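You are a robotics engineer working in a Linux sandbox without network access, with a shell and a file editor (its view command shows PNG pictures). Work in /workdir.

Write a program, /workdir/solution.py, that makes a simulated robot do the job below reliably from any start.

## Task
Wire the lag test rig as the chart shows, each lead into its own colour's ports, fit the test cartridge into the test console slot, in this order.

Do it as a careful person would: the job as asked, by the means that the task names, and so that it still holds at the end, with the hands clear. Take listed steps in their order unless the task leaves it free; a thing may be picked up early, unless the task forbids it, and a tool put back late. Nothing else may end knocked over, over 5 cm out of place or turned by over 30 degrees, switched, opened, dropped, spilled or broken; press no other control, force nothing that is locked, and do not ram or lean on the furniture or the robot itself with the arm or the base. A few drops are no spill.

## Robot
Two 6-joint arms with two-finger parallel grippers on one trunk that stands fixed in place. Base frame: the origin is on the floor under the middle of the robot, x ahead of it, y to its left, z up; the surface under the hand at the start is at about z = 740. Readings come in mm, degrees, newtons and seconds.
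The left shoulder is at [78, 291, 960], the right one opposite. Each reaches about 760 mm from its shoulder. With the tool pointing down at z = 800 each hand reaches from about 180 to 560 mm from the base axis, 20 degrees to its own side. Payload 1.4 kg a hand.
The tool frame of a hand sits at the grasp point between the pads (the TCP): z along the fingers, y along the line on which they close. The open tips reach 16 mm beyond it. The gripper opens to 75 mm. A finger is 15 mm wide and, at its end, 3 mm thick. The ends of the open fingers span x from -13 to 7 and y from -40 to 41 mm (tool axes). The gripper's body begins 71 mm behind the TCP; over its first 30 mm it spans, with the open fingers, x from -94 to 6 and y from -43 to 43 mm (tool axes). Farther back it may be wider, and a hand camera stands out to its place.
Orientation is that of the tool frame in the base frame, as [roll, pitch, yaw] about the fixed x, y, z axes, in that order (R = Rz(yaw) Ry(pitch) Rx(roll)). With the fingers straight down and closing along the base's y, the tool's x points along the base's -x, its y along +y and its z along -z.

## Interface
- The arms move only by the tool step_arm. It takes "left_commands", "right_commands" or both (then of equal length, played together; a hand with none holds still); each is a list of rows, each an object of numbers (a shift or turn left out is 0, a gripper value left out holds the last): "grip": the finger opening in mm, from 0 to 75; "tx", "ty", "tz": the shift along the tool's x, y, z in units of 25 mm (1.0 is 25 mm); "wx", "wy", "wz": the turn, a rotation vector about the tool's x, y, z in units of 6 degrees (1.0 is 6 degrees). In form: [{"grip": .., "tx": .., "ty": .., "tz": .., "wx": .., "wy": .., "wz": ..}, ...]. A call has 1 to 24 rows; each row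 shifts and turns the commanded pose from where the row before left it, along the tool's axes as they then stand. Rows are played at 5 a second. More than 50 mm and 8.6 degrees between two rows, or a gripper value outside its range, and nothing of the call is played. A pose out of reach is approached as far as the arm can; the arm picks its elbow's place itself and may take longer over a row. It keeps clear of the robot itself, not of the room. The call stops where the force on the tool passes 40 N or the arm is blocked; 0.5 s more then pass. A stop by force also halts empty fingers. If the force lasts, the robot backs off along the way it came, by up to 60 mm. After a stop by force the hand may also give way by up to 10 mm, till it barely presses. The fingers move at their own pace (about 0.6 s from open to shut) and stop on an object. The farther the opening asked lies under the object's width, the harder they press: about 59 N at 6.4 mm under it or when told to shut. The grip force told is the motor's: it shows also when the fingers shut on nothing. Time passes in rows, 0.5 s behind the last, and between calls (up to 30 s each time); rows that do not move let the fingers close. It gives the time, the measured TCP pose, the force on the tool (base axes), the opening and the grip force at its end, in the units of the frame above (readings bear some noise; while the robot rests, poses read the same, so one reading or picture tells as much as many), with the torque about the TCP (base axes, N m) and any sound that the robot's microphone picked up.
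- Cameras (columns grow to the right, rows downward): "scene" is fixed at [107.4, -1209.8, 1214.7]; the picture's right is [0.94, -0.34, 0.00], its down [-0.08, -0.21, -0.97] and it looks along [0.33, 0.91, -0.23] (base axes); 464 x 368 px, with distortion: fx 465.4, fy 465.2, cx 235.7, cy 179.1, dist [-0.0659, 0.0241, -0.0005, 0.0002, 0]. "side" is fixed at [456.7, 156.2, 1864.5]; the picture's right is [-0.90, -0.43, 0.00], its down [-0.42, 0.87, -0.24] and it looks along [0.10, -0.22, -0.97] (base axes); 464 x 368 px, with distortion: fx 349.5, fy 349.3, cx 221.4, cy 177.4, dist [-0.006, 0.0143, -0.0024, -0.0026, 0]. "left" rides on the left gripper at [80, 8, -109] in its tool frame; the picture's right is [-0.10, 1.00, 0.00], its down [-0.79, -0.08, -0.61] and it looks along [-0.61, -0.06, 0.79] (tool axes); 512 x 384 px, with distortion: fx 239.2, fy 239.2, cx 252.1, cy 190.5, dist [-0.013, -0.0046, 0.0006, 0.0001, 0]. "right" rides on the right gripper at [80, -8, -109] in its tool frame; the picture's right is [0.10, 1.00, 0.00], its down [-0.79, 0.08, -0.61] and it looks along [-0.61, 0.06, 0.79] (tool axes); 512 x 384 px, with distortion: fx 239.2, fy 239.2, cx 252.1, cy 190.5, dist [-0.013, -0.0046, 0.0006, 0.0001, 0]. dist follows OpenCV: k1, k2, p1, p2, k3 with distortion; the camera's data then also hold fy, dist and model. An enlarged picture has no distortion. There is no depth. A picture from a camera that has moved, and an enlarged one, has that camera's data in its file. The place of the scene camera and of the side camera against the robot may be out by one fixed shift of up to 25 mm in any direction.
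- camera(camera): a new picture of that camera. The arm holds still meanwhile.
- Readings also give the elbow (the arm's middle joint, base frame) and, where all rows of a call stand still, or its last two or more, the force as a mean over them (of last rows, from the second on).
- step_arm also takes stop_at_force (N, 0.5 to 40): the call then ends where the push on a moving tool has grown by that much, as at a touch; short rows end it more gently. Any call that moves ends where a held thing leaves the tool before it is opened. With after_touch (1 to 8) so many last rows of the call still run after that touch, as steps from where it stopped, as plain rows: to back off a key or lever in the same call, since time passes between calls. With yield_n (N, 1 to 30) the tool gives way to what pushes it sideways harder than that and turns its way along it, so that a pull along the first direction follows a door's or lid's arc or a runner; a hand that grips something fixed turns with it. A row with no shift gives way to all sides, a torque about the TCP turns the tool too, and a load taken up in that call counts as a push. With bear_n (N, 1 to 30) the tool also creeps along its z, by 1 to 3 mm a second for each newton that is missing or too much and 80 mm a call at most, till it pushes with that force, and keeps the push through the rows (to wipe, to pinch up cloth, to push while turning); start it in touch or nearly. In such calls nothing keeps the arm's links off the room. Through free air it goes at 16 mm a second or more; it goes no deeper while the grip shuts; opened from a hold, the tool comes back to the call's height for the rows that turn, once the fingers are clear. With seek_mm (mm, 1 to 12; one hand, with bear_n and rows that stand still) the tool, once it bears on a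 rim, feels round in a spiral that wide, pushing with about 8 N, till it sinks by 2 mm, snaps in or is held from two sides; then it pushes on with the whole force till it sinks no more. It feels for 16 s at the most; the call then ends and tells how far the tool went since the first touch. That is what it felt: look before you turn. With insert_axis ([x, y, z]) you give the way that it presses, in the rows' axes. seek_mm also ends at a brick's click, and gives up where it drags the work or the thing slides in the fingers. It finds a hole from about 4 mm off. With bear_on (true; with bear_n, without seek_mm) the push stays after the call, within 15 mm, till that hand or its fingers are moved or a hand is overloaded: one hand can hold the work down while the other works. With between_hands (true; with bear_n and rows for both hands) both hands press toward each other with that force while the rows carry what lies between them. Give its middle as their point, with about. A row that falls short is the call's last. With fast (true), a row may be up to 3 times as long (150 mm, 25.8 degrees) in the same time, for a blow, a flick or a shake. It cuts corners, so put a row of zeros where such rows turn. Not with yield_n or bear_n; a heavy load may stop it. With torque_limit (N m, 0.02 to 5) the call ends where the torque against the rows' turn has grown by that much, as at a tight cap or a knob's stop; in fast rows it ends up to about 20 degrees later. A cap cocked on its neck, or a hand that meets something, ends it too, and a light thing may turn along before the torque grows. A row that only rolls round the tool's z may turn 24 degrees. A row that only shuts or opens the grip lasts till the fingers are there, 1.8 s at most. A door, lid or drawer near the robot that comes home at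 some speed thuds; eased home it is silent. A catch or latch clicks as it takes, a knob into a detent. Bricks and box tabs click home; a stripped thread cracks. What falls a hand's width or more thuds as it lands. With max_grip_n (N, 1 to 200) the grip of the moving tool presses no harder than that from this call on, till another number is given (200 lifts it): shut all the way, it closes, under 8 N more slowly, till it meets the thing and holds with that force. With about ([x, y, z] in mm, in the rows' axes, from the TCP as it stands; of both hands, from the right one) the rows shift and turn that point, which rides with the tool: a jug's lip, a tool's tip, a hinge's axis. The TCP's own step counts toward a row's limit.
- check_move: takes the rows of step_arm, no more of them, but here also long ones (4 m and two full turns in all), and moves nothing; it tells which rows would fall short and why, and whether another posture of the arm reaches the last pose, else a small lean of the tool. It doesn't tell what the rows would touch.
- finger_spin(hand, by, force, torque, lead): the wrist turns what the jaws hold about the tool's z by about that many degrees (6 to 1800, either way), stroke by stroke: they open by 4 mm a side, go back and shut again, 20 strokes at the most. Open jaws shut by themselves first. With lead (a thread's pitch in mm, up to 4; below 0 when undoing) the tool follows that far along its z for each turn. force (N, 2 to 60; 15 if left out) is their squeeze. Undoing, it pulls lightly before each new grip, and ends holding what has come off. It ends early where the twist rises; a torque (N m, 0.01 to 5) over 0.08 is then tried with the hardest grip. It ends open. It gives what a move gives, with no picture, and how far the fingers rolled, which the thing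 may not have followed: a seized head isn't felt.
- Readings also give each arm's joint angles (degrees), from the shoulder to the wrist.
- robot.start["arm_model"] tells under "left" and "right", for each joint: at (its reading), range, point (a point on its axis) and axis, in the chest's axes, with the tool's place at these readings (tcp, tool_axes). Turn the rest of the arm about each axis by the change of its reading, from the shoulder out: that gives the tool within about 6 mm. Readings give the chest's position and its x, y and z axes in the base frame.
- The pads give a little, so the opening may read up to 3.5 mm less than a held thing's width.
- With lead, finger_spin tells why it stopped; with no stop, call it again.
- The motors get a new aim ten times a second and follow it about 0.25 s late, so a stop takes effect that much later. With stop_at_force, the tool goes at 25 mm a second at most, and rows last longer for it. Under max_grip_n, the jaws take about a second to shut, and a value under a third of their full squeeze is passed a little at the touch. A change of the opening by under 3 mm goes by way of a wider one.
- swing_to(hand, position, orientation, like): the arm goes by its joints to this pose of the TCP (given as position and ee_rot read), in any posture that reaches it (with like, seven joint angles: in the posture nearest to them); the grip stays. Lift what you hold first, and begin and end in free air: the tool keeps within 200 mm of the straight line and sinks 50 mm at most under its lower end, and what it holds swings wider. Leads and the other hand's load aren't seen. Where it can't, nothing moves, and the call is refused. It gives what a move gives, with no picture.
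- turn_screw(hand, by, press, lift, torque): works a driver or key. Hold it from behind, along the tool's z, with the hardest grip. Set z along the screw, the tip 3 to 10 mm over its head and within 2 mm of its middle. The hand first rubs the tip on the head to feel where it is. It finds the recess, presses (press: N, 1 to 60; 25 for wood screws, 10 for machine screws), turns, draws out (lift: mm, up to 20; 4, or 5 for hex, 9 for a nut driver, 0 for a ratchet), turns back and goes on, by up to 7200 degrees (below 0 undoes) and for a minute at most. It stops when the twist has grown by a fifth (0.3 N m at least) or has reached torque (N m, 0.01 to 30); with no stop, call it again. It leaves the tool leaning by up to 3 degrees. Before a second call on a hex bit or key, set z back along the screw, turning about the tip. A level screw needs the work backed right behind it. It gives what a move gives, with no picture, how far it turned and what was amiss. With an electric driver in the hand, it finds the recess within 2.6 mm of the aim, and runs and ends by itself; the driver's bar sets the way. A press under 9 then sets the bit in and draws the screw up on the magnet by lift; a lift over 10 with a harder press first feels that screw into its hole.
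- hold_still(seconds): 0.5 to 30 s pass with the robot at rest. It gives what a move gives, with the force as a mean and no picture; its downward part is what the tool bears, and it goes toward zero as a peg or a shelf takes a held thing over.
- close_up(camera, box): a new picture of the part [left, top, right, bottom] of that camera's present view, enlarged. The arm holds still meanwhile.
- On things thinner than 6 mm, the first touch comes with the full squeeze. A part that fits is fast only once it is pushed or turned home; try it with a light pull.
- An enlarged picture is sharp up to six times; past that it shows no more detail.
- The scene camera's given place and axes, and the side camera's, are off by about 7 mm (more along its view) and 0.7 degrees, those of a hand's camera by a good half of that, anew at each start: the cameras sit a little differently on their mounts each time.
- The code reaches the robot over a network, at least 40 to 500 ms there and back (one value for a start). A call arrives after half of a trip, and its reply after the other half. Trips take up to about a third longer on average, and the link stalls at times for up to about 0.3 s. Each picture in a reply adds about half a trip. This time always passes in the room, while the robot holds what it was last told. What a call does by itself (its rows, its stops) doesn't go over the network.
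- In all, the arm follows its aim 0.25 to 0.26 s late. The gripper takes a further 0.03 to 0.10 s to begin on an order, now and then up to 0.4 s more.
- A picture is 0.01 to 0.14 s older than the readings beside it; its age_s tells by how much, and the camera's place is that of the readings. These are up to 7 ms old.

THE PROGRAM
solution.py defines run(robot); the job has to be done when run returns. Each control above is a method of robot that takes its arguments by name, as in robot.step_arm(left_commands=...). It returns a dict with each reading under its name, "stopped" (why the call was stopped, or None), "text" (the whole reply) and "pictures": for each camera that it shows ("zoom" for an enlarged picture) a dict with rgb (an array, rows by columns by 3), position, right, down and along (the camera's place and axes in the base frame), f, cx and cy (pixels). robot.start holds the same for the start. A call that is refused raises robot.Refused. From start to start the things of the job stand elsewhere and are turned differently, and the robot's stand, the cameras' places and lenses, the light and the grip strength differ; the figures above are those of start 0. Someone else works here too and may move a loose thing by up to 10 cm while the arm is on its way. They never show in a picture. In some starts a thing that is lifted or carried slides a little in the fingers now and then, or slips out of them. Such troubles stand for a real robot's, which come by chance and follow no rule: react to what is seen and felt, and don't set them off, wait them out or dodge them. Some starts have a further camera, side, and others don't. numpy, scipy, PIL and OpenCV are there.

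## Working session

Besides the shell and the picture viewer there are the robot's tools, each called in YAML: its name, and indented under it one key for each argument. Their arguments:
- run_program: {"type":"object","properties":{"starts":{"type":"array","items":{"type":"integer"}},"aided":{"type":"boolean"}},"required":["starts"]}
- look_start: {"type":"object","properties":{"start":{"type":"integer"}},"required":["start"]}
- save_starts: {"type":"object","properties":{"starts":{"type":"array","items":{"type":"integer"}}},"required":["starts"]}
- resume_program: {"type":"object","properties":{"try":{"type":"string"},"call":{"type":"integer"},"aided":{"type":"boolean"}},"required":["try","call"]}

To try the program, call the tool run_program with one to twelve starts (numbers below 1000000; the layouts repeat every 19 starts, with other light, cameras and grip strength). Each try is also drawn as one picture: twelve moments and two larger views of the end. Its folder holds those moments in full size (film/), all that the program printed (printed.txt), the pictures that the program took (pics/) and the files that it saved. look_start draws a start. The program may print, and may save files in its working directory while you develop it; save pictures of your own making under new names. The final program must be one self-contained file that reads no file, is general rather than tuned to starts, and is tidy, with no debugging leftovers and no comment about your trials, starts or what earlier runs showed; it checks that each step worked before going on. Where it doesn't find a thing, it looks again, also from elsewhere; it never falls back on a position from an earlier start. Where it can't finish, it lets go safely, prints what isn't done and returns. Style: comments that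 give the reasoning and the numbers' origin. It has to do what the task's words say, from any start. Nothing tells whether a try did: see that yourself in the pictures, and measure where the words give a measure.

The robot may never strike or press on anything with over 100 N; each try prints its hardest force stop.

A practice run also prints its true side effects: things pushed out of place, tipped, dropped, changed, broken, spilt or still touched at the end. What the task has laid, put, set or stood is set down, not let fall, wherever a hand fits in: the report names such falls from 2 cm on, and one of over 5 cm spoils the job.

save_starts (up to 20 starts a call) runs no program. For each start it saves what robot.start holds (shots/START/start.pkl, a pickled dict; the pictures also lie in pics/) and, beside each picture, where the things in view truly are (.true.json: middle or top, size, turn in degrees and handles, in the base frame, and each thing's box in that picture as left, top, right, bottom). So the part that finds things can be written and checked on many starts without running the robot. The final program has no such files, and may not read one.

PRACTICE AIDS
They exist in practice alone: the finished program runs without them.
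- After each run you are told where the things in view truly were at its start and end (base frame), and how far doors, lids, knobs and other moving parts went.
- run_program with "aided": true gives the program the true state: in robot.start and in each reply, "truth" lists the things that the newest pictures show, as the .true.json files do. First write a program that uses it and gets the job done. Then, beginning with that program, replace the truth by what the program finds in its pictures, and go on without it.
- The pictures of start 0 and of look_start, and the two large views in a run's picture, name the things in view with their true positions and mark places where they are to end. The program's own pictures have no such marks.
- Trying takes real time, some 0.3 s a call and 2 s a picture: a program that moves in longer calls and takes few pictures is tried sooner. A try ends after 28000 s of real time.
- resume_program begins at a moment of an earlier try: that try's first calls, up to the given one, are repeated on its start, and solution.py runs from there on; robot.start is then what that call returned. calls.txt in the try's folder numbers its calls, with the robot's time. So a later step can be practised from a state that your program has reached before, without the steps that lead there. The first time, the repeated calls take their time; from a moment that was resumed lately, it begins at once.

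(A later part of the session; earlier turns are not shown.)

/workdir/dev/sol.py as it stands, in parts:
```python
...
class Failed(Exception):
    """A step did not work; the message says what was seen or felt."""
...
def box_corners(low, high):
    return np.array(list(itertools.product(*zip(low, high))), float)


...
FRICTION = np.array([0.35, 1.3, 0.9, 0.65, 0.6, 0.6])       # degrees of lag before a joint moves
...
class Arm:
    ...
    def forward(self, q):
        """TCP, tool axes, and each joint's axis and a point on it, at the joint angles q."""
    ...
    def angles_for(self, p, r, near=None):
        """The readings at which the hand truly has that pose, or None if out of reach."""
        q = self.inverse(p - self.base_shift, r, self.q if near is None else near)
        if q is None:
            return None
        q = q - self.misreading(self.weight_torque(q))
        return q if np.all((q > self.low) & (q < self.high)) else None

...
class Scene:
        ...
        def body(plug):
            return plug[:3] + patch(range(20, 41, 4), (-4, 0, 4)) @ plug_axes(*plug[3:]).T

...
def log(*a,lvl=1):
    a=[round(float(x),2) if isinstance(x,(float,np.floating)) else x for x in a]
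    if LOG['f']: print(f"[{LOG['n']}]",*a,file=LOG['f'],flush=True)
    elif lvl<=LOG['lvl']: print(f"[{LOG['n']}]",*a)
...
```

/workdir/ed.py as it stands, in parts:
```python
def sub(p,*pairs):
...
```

```bash
cd /workdir && cat src/c_picture.py src/f_plug.py src/e_edges.py
```

```text
# ------------------------------------------------------------------------------------- pictures
def camera_axes(data):
    return orthonormal(np.array([data["right"], data["down"], data["along"]], float).T)


class Picture:
    """A hand camera's picture, with the arm's state when it was taken."""

    def __init__(self, data, arm):
        self.arm, self.gap = arm, arm.gap
        self.rgb = np.asarray(data["rgb"], np.float32)
        self.size = np.array(self.rgb.shape[1::-1])
        self.focal = np.array([data["f"], data.get("fy", data["f"])])
        self.centre = np.array([data["cx"], data["cy"]])
        self.dist = data.get("dist", np.zeros(5))
        # The camera's place is told more finely than the joint angles, so these are taken from it.
        axes = camera_axes(data) @ arm.mount_axes.T
        q = arm.inverse(data["position"] - axes @ arm.mount, axes, arm.q)
        self.q = arm.q = arm.q if q is None else q
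        self.torque = arm.motor_torque(self.q)
        self.wobble = np.zeros(6)               # joint errors of this picture alone
        self.place()

    def place(self):
        """Work out where hand and camera truly were, from the present calibration."""
        arm = self.arm
        self.true_q = self.q + arm.misreading(self.torque) + self.wobble
        tcp, self.tool, self.joint_axes, joint_points = arm.forward(self.true_q)
        self.tcp, self.joint_points = tcp + arm.base_shift, joint_points + arm.base_shift
        self.eye = self.tcp + self.tool @ (arm.mount + arm.errors[6:9])
        self.axes = self.tool @ rot(arm.errors[9:12]) @ arm.mount_axes

    def from_tool(self, points):
        return self.tcp + np.asarray(points, float) @ self.tool.T

    def to_tool(self, points):
        return (points - self.tcp) @ self.tool

    def project(self, points):
        local = (points - self.eye) @ self.axes
        x, y = np.moveaxis(local[..., :2] / np.maximum(local[..., 2:], 1.0), -1, 0)
        k1, k2, p1, p2, _ = self.dist
        r2 = np.minimum(x * x + y * y, 2.5)     # past the picture's corner the lens model folds back
        near = r2 < 2.5
        radial = 1 + k1 * r2 + k2 * r2 * r2
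        u = x * radial + near * (2 * p1 * x * y + p2 * (r2 + 2 * x * x))
        v = y * radial + near * (2 * p2 * x * y + p1 * (r2 + 2 * y * y))
        return np.stack([u, v], -1) * self.focal + self.centre

    def scale(self, point):
        """Pixels per mm at that point."""
        return self.focal[0] / max((point - self.eye) @ self.axes[:, 2], 1.0)

    def sample(self, pixels, image=None):
        """Values at a two-dimensional array of pixel places; zero outside the picture."""
        pixels = np.clip(pixels, -9, 9999).astype(np.float32)
        return cv2.remap(self.rgb if image is None else image, pixels, None, cv2.INTER_LINEAR)

    def cover(self, pieces, margin):
        """Mask of what convex pieces (corner points) hide, grown by margin pixels."""
        mask = np.zeros(self.rgb.shape[:2], np.uint8)
        for corners in pieces:
            hull = cv2.convexHull(np.clip(self.project(corners), -9999, 9999).round().astype(np.int32))
            cv2.fillConvexPoly(mask, hull, 1)
            cv2.polylines(mask, [hull], True, 1, 2 * int(margin) + 1)
        return mask

    def clear(self, margin=1.0, also=()):
        """1 where the room is seen, 0 on the own gripper (grown by margin mm) and on `also`."""
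        body = box_corners((-94, -48, -95), (6, 48, -62))
        pieces = [self.from_tool(piece) for piece in finger_pieces(self.gap) + [body]]
        mask = 1 - self.cover(pieces + list(also), margin * self.scale(self.tcp))
        mask[[0, -1]] = mask[:, [0, -1]] = 0
        return mask.astype(np.float32)


def hsv(rgb):
    return np.moveaxis(cv2.cvtColor(rgb.astype(np.float32), cv2.COLOR_RGB2HSV), -1, 0)


def hue_strength(rgb, wanted):
    """Saturation where a balanced pixel has that hue. Yellow is near the bench's, so it is narrow."""
    hue, saturation, value = hsv(rgb)
    width = 8 if wanted == HUES["yellow"] else 15
    return ramp(abs(wrap(hue - wanted)), 2 * width, width) * saturation * ramp(value, 0, 0.15)


def colour_maps(rgb, scale):
    """From 0 to 1, how much each pixel of a balanced picture looks like each lead, or the bench."""
    rgb = cv2.GaussianBlur(rgb.astype(np.float32), (0, 0), 0.6)
    ratio = rgb / BENCH_RGB
    light = ratio.mean(-1) + 0.01
    cool = (ratio[..., 2] - ratio[..., 0]) / light      # 0 on the beige bench, 0.2 on white or grey
    plain = ramp(np.ptp(ratio, axis=-1) / light, 0.14, 0.08)
    # The light varies twofold across the bench, so brightness is judged against the bench nearby.
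    nearby = [ndimage.uniform_filter(image, int(70 * scale)) + 1e-3 for image in (plain * light, plain)]
    light, saturation = light * nearby[1] / nearby[0], hsv(rgb)[1]
    maps = {colour: ramp(hue_strength(rgb, hue) - 0.12 * (colour == "yellow"), 0.18, 0.38)
            for colour, hue in HUES.items()}
    maps["white"] = ramp(cool, 0.05, 0.11) * ramp(saturation, 0.22, 0.14) * ramp(light, 0.95, 1.2)
    maps["black"] = ramp(saturation, 0.4, 0.25) * ramp(light - np.clip(cool, 0, 0.2), 0.4, 0.28)
    maps["bench"] = cv2.medianBlur((plain * ramp(light, 0.4, 0.6)).astype(np.float32), 5)
    return maps


def peaks(score, floor, spacing):
    """Index tuples of the local maxima above floor, best first."""
    found = np.argwhere((score > floor) & (score == ndimage.maximum_filter(score, spacing)))
    return sorted(map(tuple, found), key=lambda index: -score[index])


# ---------------------------------------------------------------------------------------- plugs
# A plug as (distance behind the pin's tip, radius): pin, gold collar, body, strain relief.
PIN, COLLAR, BODY, RELIEF = range(4)
PIN_LENGTH, PLUG_RADIUS = 14.0, 5.8
PLUG = [[(0, 0.3), (0.55, 1.05), (1.8, 1.63), (14, 1.63)],
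        [(14, 4.1), (17.7, 4.1)],
        [(17.7, 5.1), (18.8, 5.8), (37.4, 5.8), (41.5, 4.57)],
        [(41.5, 4.0), (51.4, 2.76)]]
CIRCLE = np.array([[0, np.cos(a), np.sin(a)] for a in np.radians(np.arange(0, 360, 10))])
PLUG_PIECES = [np.vstack([radius * CIRCLE - back * X for back, radius in part]) for part in PLUG]
# The fingers' front edges slope by 41 degrees. Raised by this pitch, and holding the body this far
# behind the pin's tip, they pass a casing's upper edge by 4 mm when the plug is home.
PITCH, HOLD_AT = 28.0, 31.0
FINGERTIP = np.array([5.2, 0, 14.7])
LEVEL_IN_HAND = hand_axes(PITCH).T              # a level plug's axes in the tool frame


def pads(pitch):
    """The middle of the pads' line on a plug's body, when the fingertips touch the bench."""
    return FINGERTIP + hand_axes(pitch).T @ [3.5, 0, PLUG_RADIUS]


PADS = pads(PITCH)


def plug_axes(yaw, rise=0.0):
    return rot(yaw * Z) @ rot(-rise * Y)


def plug_pieces(tip, axes):
    return [tip + piece @ axes.T for piece in PLUG_PIECES]


def plug_outline(picture, tip, axes):
    return outline(picture, plug_pieces(tip, axes), 3.0)


def lying(_, values):
    """Tip and axes of a plug from: the place where it is to be held (3), heading, rise."""
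    axes = plug_axes(*values[3:])
    return values[:3] + HOLD_AT * axes[:, 0], axes


def in_hand(values):
    """Tip and axes, in the tool frame, of a plug that lies that far off the intended hold."""
    tip, axes = lying(None, values)
    return PADS + LEVEL_IN_HAND @ tip, LEVEL_IN_HAND @ axes


def held(picture, values):
    tip, axes = in_hand(values)
    return picture.from_tool(tip), picture.tool @ axes


def patch(backs, sides):
    """Level points that far behind a plug's tip and to its sides, from where it is to be held."""
    return np.array([(HOLD_AT - back, side, 0) for back in backs for side in sides], float)


def find_plugs(picture, own, gold, region):
    """Rough poses (as for lying) of plugs in a colour's map among a level grid of points, best first.

    A plug is a thick piece of its colour with bare flanks, the cable behind and gold ahead.
    """
    thick = cv2.GaussianBlur(picture.sample(picture.project(region), own), (0, 0), 2)
    thick -= cv2.GaussianBlur(thick, (0, 0), 9)
    spots = region[thick > max(0.25, np.sort(thick, None)[-600])]
    if not len(spots):
        return []
    yaws = np.arange(-180, 180, 7.5)
    turns = np.array([rot(yaw * Z) for yaw in yaws])

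    def mean(image, backs, sides):
        points = spots[:, None, None] + patch(backs, sides) @ turns.transpose(0, 2, 1)
        values = picture.sample(picture.project(points.reshape(len(spots), -1, 3)), image)
        return values.reshape(points.shape[:3]).mean(2)

    flanks = [mean(own, (20, 28, 36, 44), [side]) for side in (-9, 9)]
    score = (0.7 * mean(own, (20, 25, 30, 35, 38), (-4.5, -3, 3, 4.5)) + 0.3 * mean(own, (43, 48, 54, 60), [0])
             - 0.3 * np.maximum(*flanks) - 0.7 * np.minimum(*flanks)
             - 0.3 * mean(own, (2, 7, 11), (-3, 0, 3)) + 0.1 * mean(gold, (14, 16), (-2, 0, 2)))
    found = []
    while score.max() > 0.55 and len(found) < 4:
        spot, turn = np.unravel_index(score.argmax(), score.shape)
        found.append((score.max(), np.r_[spots[spot], yaws[turn], 0]))
        offset = (spots - spots[spot]) @ turns[turn]
        score[(abs(offset[:, 0]) < 22) & (abs(offset[:, 1]) < 8)] = 0
    return found


# ------------------------------------------------------------------- fitting shapes to outlines
def outline(picture, pieces, spacing=4.0):
    """Points along the outline of convex pieces (corner points), every few pixels.

    Returns the points, the outline's outward normals in the picture, and the piece of each.
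    """
    pixels = [picture.project(piece).astype(np.float32) for piece in pieces]
    hulls = [cv2.convexHull(flat, returnPoints=False).ravel() for flat in pixels]
    points, normals, owners = [], [], []
    for k, (piece, flat, hull) in enumerate(zip(pieces, pixels, hulls)):
        loop = np.r_[hull, hull[0]]
        run = np.r_[0, np.cumsum(norm(np.diff(flat[loop], axis=0)))]
        at = np.arange(0, run[-1], spacing)

        def along(values, places):
            return np.stack([np.interp(places % run[-1], run, v) for v in values[loop].T], -1)

        normal = unit(along(flat, at + 1) - along(flat, at - 1))[:, ::-1] * [1, -1]
        outside = along(flat, at) + 1.5 * normal
        free = np.ones(len(at), bool)
        for other in set(range(len(pieces))) - {k}:
            corners = pixels[other][hulls[other]]
            outward = (np.roll(corners, -1, 0) - corners)[:, ::-1] * [1, -1]
            free &= (outside @ outward.T > (corners * outward).sum(1)).any(1)
        points.append(along(piece, at)[free])
        normals.append(normal[free])
        owners.append(np.full(free.sum(), k))
    return np.vstack(points), np.vstack(normals), np.concatenate(owners)


def edge_offsets(picture, pixels, normals, reach, clear):
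    """Along each normal: offset of the likeliest edge within reach, its contrast, and if seen."""
    steps = np.arange(-np.ceil(reach) - 2, np.ceil(reach) + 2.1, 0.5)
    across = normals[:, ::-1] * [1, -1]
    lines = pixels[:, None] + steps[:, None] * normals[:, None]
    # Square roots, so that an edge between two dark things counts too.
    profile = np.sqrt(sum(picture.sample(lines + k * across[:, None]) for k in (-1.3, 0, 1.3)) / 3)
    change = norm(profile[:, 4:] - profile[:, :-4])
    steps = steps[2:-2]
    crest = (change[:, 1:-1] >= change[:, :-2]) & (change[:, 1:-1] >= change[:, 2:])
    best = 1 + (crest * np.tanh(change[:, 1:-1] / 3) * np.exp(-(steps[1:-1] / reach) ** 2)).argmax(1)
    before, top, after = (change[np.arange(len(best)), best + k] for k in (-1, 0, 1))
    fine = np.clip((after - before) / np.maximum(2 * top - before - after, 1e-3), -1, 1) / 4
    seen = picture.sample(pixels[:, None] + [[-2], [2]] * normals[:, None], clear).min(1) > 0.99
    return steps[best] + fine, top, seen


class Fit:
    """A shape's parameters moved till its edges lie on those of one or more pictures.

    place(picture, values) gives the shape's (origin, axes); edges(picture, origin, axes) gives
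    points, normals and part numbers; views are (picture, mask) pairs; spread says how well the
    start values are known, and reach (mm) how far off the edges may be at first.
    """

    def __init__(self, views, place, edges, start, spread, reach):
        values, spread = np.array(start, float), np.array(spread, float)
        for narrowing in (1, 0.7, 0.5, 0.3, 0.15, 0, 0):
            rows = []
            for picture, clear in views:
                origin, axes = place(picture, values)
                points, normals, parts = edges(picture, origin, axes)
                pixels, own = picture.project(points), (points - origin) @ axes
                width = max(2.0, narrowing * reach * picture.scale(origin))
                offset, contrast, seen = edge_offsets(picture, pixels, normals, width, clear)
                slopes = []
                for change in 0.01 * np.eye(len(values)):
                    origin, axes = place(picture, values + change)
                    slopes.append(100 * ((picture.project(origin + own @ axes.T) - pixels) * normals).sum(1))
                rows.append(np.c_[offset, contrast, np.full(len(seen), width), parts,
                                  np.transpose(slopes)][seen])
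                drawn = (pixels + offset[:, None] * normals)[seen]  # DEV
            rows = np.vstack(rows)
            (offset, contrast, width, parts), slopes = rows[:, :4].T, rows[:, 4:]
            step = np.zeros(len(values))
            for softness in (1, 0.6, 0.4, 0.3, 0.3):
                weight = np.tanh(contrast) ** 2 / (1 + ((offset - slopes @ step) / (softness * width)) ** 2) ** 2
                weight = weight / width         # neighbouring points err alike: each counts less
                normal = slopes.T * weight @ slopes + np.diag(spread ** -2)
                step = np.linalg.solve(normal, slopes.T @ (weight * offset) + (start - values) / spread ** 2)
            values = values + step
        self.values, self.parts = values, parts
        self.doubt = np.sqrt(np.diag(np.linalg.inv(normal)))
        self.good = (abs(offset - slopes @ step) < 1.3) & (contrast > 0.45)
        dbg("fit", views, [p.project(edges(p, *place(p, values))[0]) for p, _ in views], drawn, self)  # DEV

    def share(self, *parts):
        """The share of those parts' outline in view (all, if none is named) that lies on an edge."""
        mine = np.isin(self.parts, parts or self.parts)
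        return self.good[mine].sum() / max(mine.sum(), 6)
```

```bash
cd /workdir && cat dev/hooks.py dev/state.py dev/exp8.py dev/t20.py ed.py sm.sh seg.sh; ls runs | tail -20
```

```text
import pickle as _pickle, time as _time, traceback as _tb
np.set_printoptions(precision=2,suppress=True,linewidth=220)
cv2.setNumThreads(1)
LOG={'f':None,'lvl':1,'n':0,'dbg':None}
def log(*a,lvl=1):
    a=[round(float(x),2) if isinstance(x,(float,np.floating)) else x for x in a]
    if LOG['f']: print(f"[{LOG['n']}]",*a,file=LOG['f'],flush=True)
    elif lvl<=LOG['lvl']: print(f"[{LOG['n']}]",*a)
def dbg(name,*a):
    if LOG['dbg']: LOG['dbg'](name,*a)
class _Rec:
    def __init__(s,robot):
        s.r=robot; s.start=robot.start; s.Refused=robot.Refused; s.f=open('log.pkl','wb'); s.last=robot.start
        _pickle.dump(('start',{},robot.start,None),s.f); LOG['f']=open('log.txt','w')
    def __getattr__(s,n):
        def f(**k):
            if LOG['n']>LOG.get('limit',2500): raise RuntimeError('call limit')
            r=getattr(s.r,n)(**k); s.last=r; LOG['n']+=1
            _pickle.dump((n,k,r,None),s.f); s.f.flush()
            for key in r:
                if 'sound' in key.lower() or 'heard' in key.lower(): log('SOUND',key,r[key])
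            return r
        return f
if 'run' in globals():
    _run=run
    def run(robot):
        t=_time.time()
        try: _run(_Rec(robot))
        finally: log('END real',_time.time()-t,'cpu',_time.process_time())

class _P(_pickle.Pickler):
    def persistent_id(s,o):
        if isinstance(o,type) and globals().get(o.__name__) is o and o.__module__==Failed.__module__: return o.__name__
        if isinstance(o,_Rec): return 'robot'
        if isinstance(o,np.ndarray) and o.size>150000: return 'big'
def ckpt(*state):
    if LOG['f']:
        with open(f"ck_{LOG['n']}.pkl",'wb') as f: _P(f).dump(state)
        log('CKPT')
def restore(robot,path):
    class U(_pickle.Unpickler):
        def persistent_load(s,k): return robot if k=='robot' else None if k=='big' else globals()[k]
    d=path.rsplit('/',1)[0]
    if robot is not None: robot.start=_pickle.load(open(d+'/log.pkl','rb'))[2] if 'arm_model' not in robot.start or 'left' not in robot.start.get('pictures',{}) else robot.start
    return U(open(path,'rb')).load()
from util import *
class R: pass
def state(d,calls,ck=None):
    """Wiring restored from the last checkpoint before the first call, and the pictures of those calls."""
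    D=f'/workdir/runs/{d}';cks=sorted(int(x.split('_')[-1][:-4]) for x in glob.glob(D+'/ck_*.pkl'))
    ck=ck or max([c for c in cks if c<=min(calls)] or cks[:1])
    f=open(D+'/log.pkl','rb');r=R();r.start=pickle.load(f)[2];w=restore(r,f'{D}/ck_{ck}.pkl')[0];j=w.place;pics={}
    if min(calls)<ck:
        ck=0
        for a in j.rig.arms:a.command=(a.tcp.copy(),a.tool.copy())
    for n in range(1,max(calls)+1):
        try: name,k,rep,_=pickle.load(f)
        except EOFError: break
        if n<=ck: continue
        if name=='step_arm':
            for a in j.rig.arms:
                rows=k.get(a.side+'_commands')
                if rows:
                    p,A=a.command
                    for v in rows:
                        p=p+A@[25*v.get(x,0) for x in('tx','ty','tz')];A=A@rot([6*v.get(x,0) for x in('wx','wy','wz')])
                    a.command=(p,A);q0=np.array(rep[a.side+'_joint angles'])[JOINTS];q=a.inverse(p,A,q0)
                    if rep['stopped'] or q is None: q=q0;a.command=a.forward(q)[:2]
                    a.q_command=q;a.take(rep)
        elif name in('camera','close_up') and n in calls:
            pics[n]=Picture(list(rep['pictures'].values())[0],getattr(j,k['camera']));pics[n].n=n
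    return w,list(pics.values())
BGR=dict(yellow=(0,220,220),white=(255,255,255),green=(0,200,0),blue=(255,80,0),red=(0,0,255),black=(130,130,130),purple=(255,0,180))
def plan(scene,*lines,size=384):
    """top view and side view of the carved points"""
    im=np.zeros((size,512,3),np.uint8);pts,cols=scene.cables;c=scene.centre;rig=scene.rig
    def put(P,col):
        for p in np.array(P).reshape(-1,3):
            for u in(((p[1]-c[1])*1.15+190,(p[0]-c[0])*1.15+190),(400+(p[2]-rig.bench)*1.5,(p[0]-c[0])*1.15+190)):
                if 0<=u[0]<512 and 0<=u[1]<size: im[int(u[1]),int(u[0])]=col
    im[:,400]=60;im[:,442]=40;im[min(int((rig.pose[0]-c[0])*1.15+190),size-1)]=60
    for p,k in zip(pts,cols):put(p,BGR[k])
    for l in lines:put(l,(255,255,0))
    return im
def arounds(d):
    """call triples of all look_around pictures in a run"""
    f=open(f'/workdir/runs/{d}/log.pkl','rb');out=[];n=-1
    while True:
        try:name,k,rep,_=pickle.load(f)
        except EOFError:break
        n+=1
        if name=='close_up' and abs(k['box'][2]-k['box'][0]-512/1.8)<2: out.append(n)
    return [tuple(out[i:i+3]) for i in range(0,len(out)-2,3)]
def scenes(d,only=None):
    """(wiring, pictures) for each look_around, in one pass through the log"""
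    D=f'/workdir/runs/{d}';cks=sorted(int(x.split('_')[-1][:-4]) for x in glob.glob(D+'/ck_*.pkl'))
    f=open(D+'/log.pkl','rb');r=R();r.start=pickle.load(f)[2];w=None;n=0;pics=[]
    while True:
        if n in cks: w,col=restore(r,f'{D}/ck_{n}.pkl');j=w.place;pics=[];w.rig.pose[2]-=1.5*(d<'016')
        try: name,k,rep,_=pickle.load(f)
        except EOFError: break
        n+=1
        if w is None: continue
        if name=='step_arm':
            for a in j.rig.arms:
                rows=k.get(a.side+'_commands')
                if rows:
                    p,A=a.command
                    for v in rows:
                        p=p+A@[25*v.get(x,0) for x in('tx','ty','tz')];A=A@rot([6*v.get(x,0) for x in('wx','wy','wz')])
                    a.command=(p,A);q0=np.array(rep[a.side+'_joint angles'])[JOINTS];q=a.inverse(p,A,q0)
                    if rep['stopped'] or q is None: q=q0;a.command=a.forward(q)[:2]
                    a.q_command=q;a.take(rep)
        elif name=='close_up' and abs(k['box'][2]-k['box'][0]-512/1.8)<2:
            data=list(rep['pictures'].values())[0];p=Picture(data,getattr(j,k['camera']));p.n=n;p.age=data.get('age_s');pics.append(p)
            if len(pics)==3:
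                if not only or any(q.n in only for q in pics): yield w,col,pics
                pics=[]
                if only and n>max(only): return
def replay(d):
    """yields (call, arm, q before, joint commands per row, q after, reply) for each step_arm"""
    f=open(f'/workdir/runs/{d}/log.pkl','rb');r=R();r.start=pickle.load(f)[2];arms=[Arm(r,'left'),Arm(r,'right')];n=0
    while True:
        try: name,k,rep,_=pickle.load(f)
        except EOFError: break
        n+=1
        if name!='step_arm': continue
        for a in arms:
            rows=k.get(a.side+'_commands')
            if rows:
                p,A=a.command;q=a.q_command;qs=[q];q0=a.q
                for v in rows:
                    p=p+A@[25*v.get(x,0) for x in('tx','ty','tz')];A=A@rot([6*v.get(x,0) for x in('wx','wy','wz')])
                    q2=a.inverse(p,A,q);q=q if q2 is None else q2;qs.append(q)
                a.command=(p,A);a.q_command=q;a.take(rep)
                if rep['stopped']: a.q_command=a.q;a.command=a.forward(a.q)[:2]
                yield n,a,q0,np.array(qs),a.q,rep
def centre(p,rig):
    ray=p.axes@np.r_[(p.size/2-p.centre)/p.focal,1];return p.eye+ray*(rig.bench+6-p.eye[2])/ray[2]
def _run(robot):
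    w=restore(robot,'/workdir/runs/018_start24/ck_62.pkl')[0];place=w.place
    w.tried=collections.defaultdict(list);w.missed_at=np.zeros(3)
    def one(col,back):
        for end in w.locate(col)[:1]:
            i=ports_of(col)[0];g=end.best_grasp(i,(),(back,))
            if g:
                w.pick(end,i,g);w.lift(end,g,g.target-20*X);place.zoom(g.arm,g.arm.where(PADS),2);log('after lift',g.arm.gap)
                w.lay_anew(end,i,g)
    for col,back in [('blue',90),('blue',70),('yellow',100),('white',80),('green',90),('red',60),('purple',90),('black',100)]:
        place.attempt(one,col,back)
from state import *
ims=[]
for d,n in zip(sys.argv[1::2],sys.argv[2::2]):
  for w,col,pics in scenes(d,[int(n)]):
    j,rig=w.place,w.rig;s=Scene(j,centre(pics[0],rig),pics);L=[]
    for pl in s.loose_plugs(col)[:len(w.open_ports(col))]:
        e=LeadEnd(j,s,col,pl);g=e.best_grasp(w.open_ports(col)[0]);L.append(e.line);print(d,n,rig.local(pl[:3]),pl[3:],g and (round(g.cost,2),g.back,g.direct,g.opening))
    ims+=[draw(pics[0],scale=1),draw(pics[2],scale=1),plan(s,*L)]
mont(ims,'/workdir/tmp/a.png',3,1)
def sub(p,*pairs):
    p='/workdir/src/'+p+'.py';s=open(p).read()
    for a,b in zip(pairs[::2],pairs[1::2]):
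        if isinstance(a,tuple):
            i=s.index(a[0]);j=s.index(a[1],i+1) if a[1] else len(s);s=s[:i]+b+s[j:]
        else:
            assert s.count(a)==1,(s.count(a),a);s=s.replace(a,b)
    open(p,'w').write(s)
#!/bin/bash
# sm.sh RUN : one summary per start
for d in /workdir/runs/$1_start*; do f=$d/log.txt
echo "$(basename $d) calls $(tail -1 $f | cut -d' ' -f1) picks $(grep -c PLUG $f) anew $(grep -c 'lay anew' $f) miss $(grep -c MISS $f) stop $(grep -c STOP $f) mindepth $(grep CHECK $f | tail -14 | awk '{print $4}' | sort -n | head -1) | $(grep FAILED $f | sed -E 's/FAILED (next_plug )?//; s/the //g; s/fingers have //; s/, or on more than it//; s/another lead has come up with plug/SNAG/; s/no longer shows where it lay/GONE/' | cut -c1-50 | tr '\n' ' ' | cut -c1-${W:-400})"; done
#!/bin/bash
# seg.sh RUN a b [pattern]
awk -F'[][]' -v a=$2 -v b=$3 '$2>=a && $2<=b' /workdir/runs/$1/log.txt | grep -E "${4:-.}" | grep -v "ring ok" | cut -c1-${W:-130}
018_start24
018_start25
018_start26
018_start31
018_start32
018_start36
019_start24
020_start22
020_start23
020_start27
020_start28
020_start29
020_start30
020_start33
020_start35
020_start37
020_start38
020_start39
020_start44
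021_start35
```

```bash
cd /workdir && rm -rf src_v3 && cp -r src src_v3 && cat > /tmp/e.py <<'EOF'
import sys; sys.path.insert(0,'/workdir')
from ed import sub
sub('b_arm',
'''           (6, 25, -71), (-94, 0, -52), (-94, 25, -52), (-94, 25, -71)]]
''','''           (6, 25, -71), (-94, 0, -52), (-94, 25, -52), (-94, 25, -71)]]
HAND = [box_corners((-94, -48, -101), (6, 48, -68)), box_corners((-90, -40, -190), (35, 40, -101)),
        box_corners((64, -24, -125), (96, 24, -93))]        # gripper, wrist, camera
''',
('''    solids += [box_corners((-94, -48, -101)''','''    return np.min([(points @'''),
'''    planes = [ConvexHull(solid).equations for solid in solids + HAND]
''',
('''        """Whether that pose is well inside''','''    def angles_for'''),
'''        """Whether that pose is well inside the joints' ranges and clear of the robot's own body.

        Near the stretch the hand strays from its readings by a centimetre, the sooner the more the
        wrist misreads. With the elbow folded to 157 degrees the wrist meets the shoulder. Below
        the chest the robot holds all of the hand off to x = 170.
        """
        x, _, z = (p + np.vstack(HAND) @ r.T).T
        q = self.angles_for(p, r, np.array([0, 30, 95, 40, 90, 0.0]))
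        return (q is not None and 38 + 2.2 * abs(self.errors[3]) - leeway < q[2] < 153
                and np.all((q > self.low + 6) & (q < self.high - 6)) and np.all((x > 178) | (z > self.chest[2] - 85)))

''',
'''        chest = np.round(robot.start["chest position"])''','''        self.chest = chest = np.round(robot.start["chest position"])''',
('''            # A stop or a pose out of reach changes''','''    def get_in_step'''),
'''            if self.reply["stopped"] or "out of reach" in self.reply["text"]:
                log("STOP", [l for l in self.reply["text"].split("\\n") if not l.startswith(("left_", "right_", "chest"))])  # DEV
                # Either changes the robot's commanded pose; all that is known is that it is near the hand.
                lead = 0 if self.reply["stopped"] else np.clip(self.q_command - self.q, -FRICTION, FRICTION)
                self.q_command, self.bias, self.in_step = self.q + lead, np.zeros(6), False
                self.command = self.forward(self.q_command)[:2]
                raise Failed(f"{self.side} arm: {self.reply['stopped'] or 'the robot holds the hand off'}")

''',
'''        start = self.q_command
        for sizes''','''        start, self.in_step = self.q_command, True
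        for sizes''',
'''        self.command, self.in_step = self.forward(self.q_command)[:2], True''','''        self.command = self.forward(self.q_command)[:2]''')
EOF
python3 /tmp/e.py; grep -h STOP runs/0{18,20}_*/log.txt | cut -c1-330 | head -30
```

```text
[608] STOP ['t: 1005.0', "left hand out of reach, approached as far as the arm can: row 1 (row 1: the arm can't take that pose from this posture; short by 0.0 mm and 5.0 degrees)", "left joints allow a turn about the tool's z of: [20.0, -30.0]"]
[228] STOP ['t: 359.2', "left joints allow a turn about the tool's z of: [150.0, -90.0]", 'stops so far: 1, the hardest at 40 N', 'stopped in row 8 (left hand): the force on the tool passed its limit at 40 N (the readings are from after the stop); the commanded pose is now the measured one']
[867] STOP ['t: 1332.3', "left joints allow a turn about the tool's z of: [120.0, -120.0]", 'stops so far: 1, the hardest at 40 N', 'stopped in row 10 (left hand): the force on the tool passed its limit at 40 N (the readings are from after the stop); the commanded pose is now the measured one']
[269] STOP ['t: 451.7', "left hand out of reach, approached as far as the arm can: row 3 (row 3: the arm would meet the robot's body; short by 5.0 mm and 0.0 degrees)", "left joints allow a turn about the tool's z of: [0.0, -100.0]"]
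[275] STOP ['t: 461.8', "left hand out of reach, approached as far as the arm can: row 13 (row 13: the arm would meet the robot's body; short by 5.0 mm and 1.0 degrees)", "left joints allow a turn about the tool's z of: [150.0, -90.0]"]
[291] STOP ['t: 493.5', "left hand out of reach, approached as far as the arm can: row 3 (row 3: the arm would meet the robot's body; short by 7.0 mm and 0.0 degrees)", "left joints allow a turn about the tool's z of: [0.0, -100.0]"]
[313] STOP ['t: 536.2', "left hand out of reach, approached as far as the arm can: row 3 (row 3: the arm would meet the robot's body; short by 7.0 mm and 0.0 degrees)", "left joints allow a turn about the tool's z of: [0.0, -100.0]"]
[320] STOP ['t: 550.5', "left hand out of reach, approached as far as the arm can: row 19 (row 19: the arm would meet the robot's body; short by 3.0 mm and 1.0 degrees)", "left joints allow a turn about the tool's z of: [0.0, -60.0]"]
[335] STOP ['t: 577.9', "left hand out of reach, approached as far as the arm can: row 3 (row 3: the arm would meet the robot's body; short by 5.0 mm and 0.0 degrees)", "left joints allow a turn about the tool's z of: [0.0, -100.0]"]
[341] STOP ['t: 587.5', "left hand out of reach, approached as far as the arm can: row 14 (row 14: the arm would meet the robot's body; short by 3.0 mm and 1.0 degrees)", "left joints allow a turn about the tool's z of: [10.0, -80.0]"]
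[357] STOP ['t: 619.5', "left hand out of reach, approached as far as the arm can: row 3 (row 3: the arm would meet the robot's body; short by 7.0 mm and 0.0 degrees)", "left joints allow a turn about the tool's z of: [0.0, -100.0]"]
[379] STOP ['t: 661.6', "left hand out of reach, approached as far as the arm can: row 3 (row 3: the arm would meet the robot's body; short by 5.0 mm and 0.0 degrees)", "left joints allow a turn about the tool's z of: [0.0, -100.0]"]
[385] STOP ['t: 669.5', "left hand out of reach, approached as far as the arm can: row 6 (row 6: the arm would meet the robot's body; short by 5.0 mm and 0.0 degrees)", "left joints allow a turn about the tool's z of: [0.0, -100.0]"]
[387] STOP ['t: 678.6', "left hand out of reach, approached as far as the arm can: row 14 (row 14: the arm would meet the robot's body; short by 3.0 mm and 1.0 degrees)", "left joints allow a turn about the tool's z of: [0.0, -80.0]"]
[402] STOP ['t: 708.7', "left hand out of reach, approached as far as the arm can: row 3 (row 3: the arm would meet the robot's body; short by 5.0 mm and 0.0 degrees)", "left joints allow a turn about the tool's z of: [0.0, -100.0]"]
[171] STOP ['t: 329.9', 'left hand out of reach, approached as far as the arm can: row 5 (row 5: the arm would meet the other arm; short by 7.0 mm and 1.0 degrees)', "left joints allow a turn about the tool's z of: [0.0, -50.0]"]
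[140] STOP ['t: 267.7', 'left hand out of reach, approached as far as the arm can: row 6 (row 6: the arm would meet the other arm; short by 16.0 mm and 3.0 degrees)', "left joints allow a turn about the tool's z of: [0.0, -60.0]"]
[190] STOP ['t: 388.1', 'left hand out of reach, approached as far as the arm can: row 6 (row 6: the arm would meet the other arm; short by 5.0 mm and 1.0 degrees)', "left joints allow a turn about the tool's z of: [0.0, -60.0]"]
[225] STOP ['t: 457.7', 'left hand out of reach, approached as far as the arm can: row 5 (row 5: the arm would meet the other arm; short by 21.0 mm and 4.0 degrees)', "left joints allow a turn about the tool's z of: [0.0, -60.0]"]
[530] STOP ['t: 841.7', "left hand out of reach, approached as far as the arm can: row 4 (row 4: the arm would meet the robot's body; short by 4.0 mm and 0.0 degrees)", "left joints allow a turn about the tool's z of: [0.0, -60.0]"]
[532] STOP ['t: 842.9', "left hand out of reach, approached as far as the arm can: row 1 (row 1: the arm would meet the robot's body; short by 33.0 mm and 2.0 degrees)", "left joints allow a turn about the tool's z of: [0.0, -60.0]"]
[533] STOP ['t: 843.8', "left hand out of reach, approached as far as the arm can: row 1 (row 1: the arm would meet the robot's body; short by 45.0 mm and 4.0 degrees)", "left joints allow a turn about the tool's z of: [0.0, -60.0]"]
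[538] STOP ['t: 855.8', "left hand out of reach, approached as far as the arm can: row 2 (row 2: the arm would meet the robot's body; short by 26.0 mm and 3.0 degrees)", "left joints allow a turn about the tool's z of: [30.0, 0.0]"]
```

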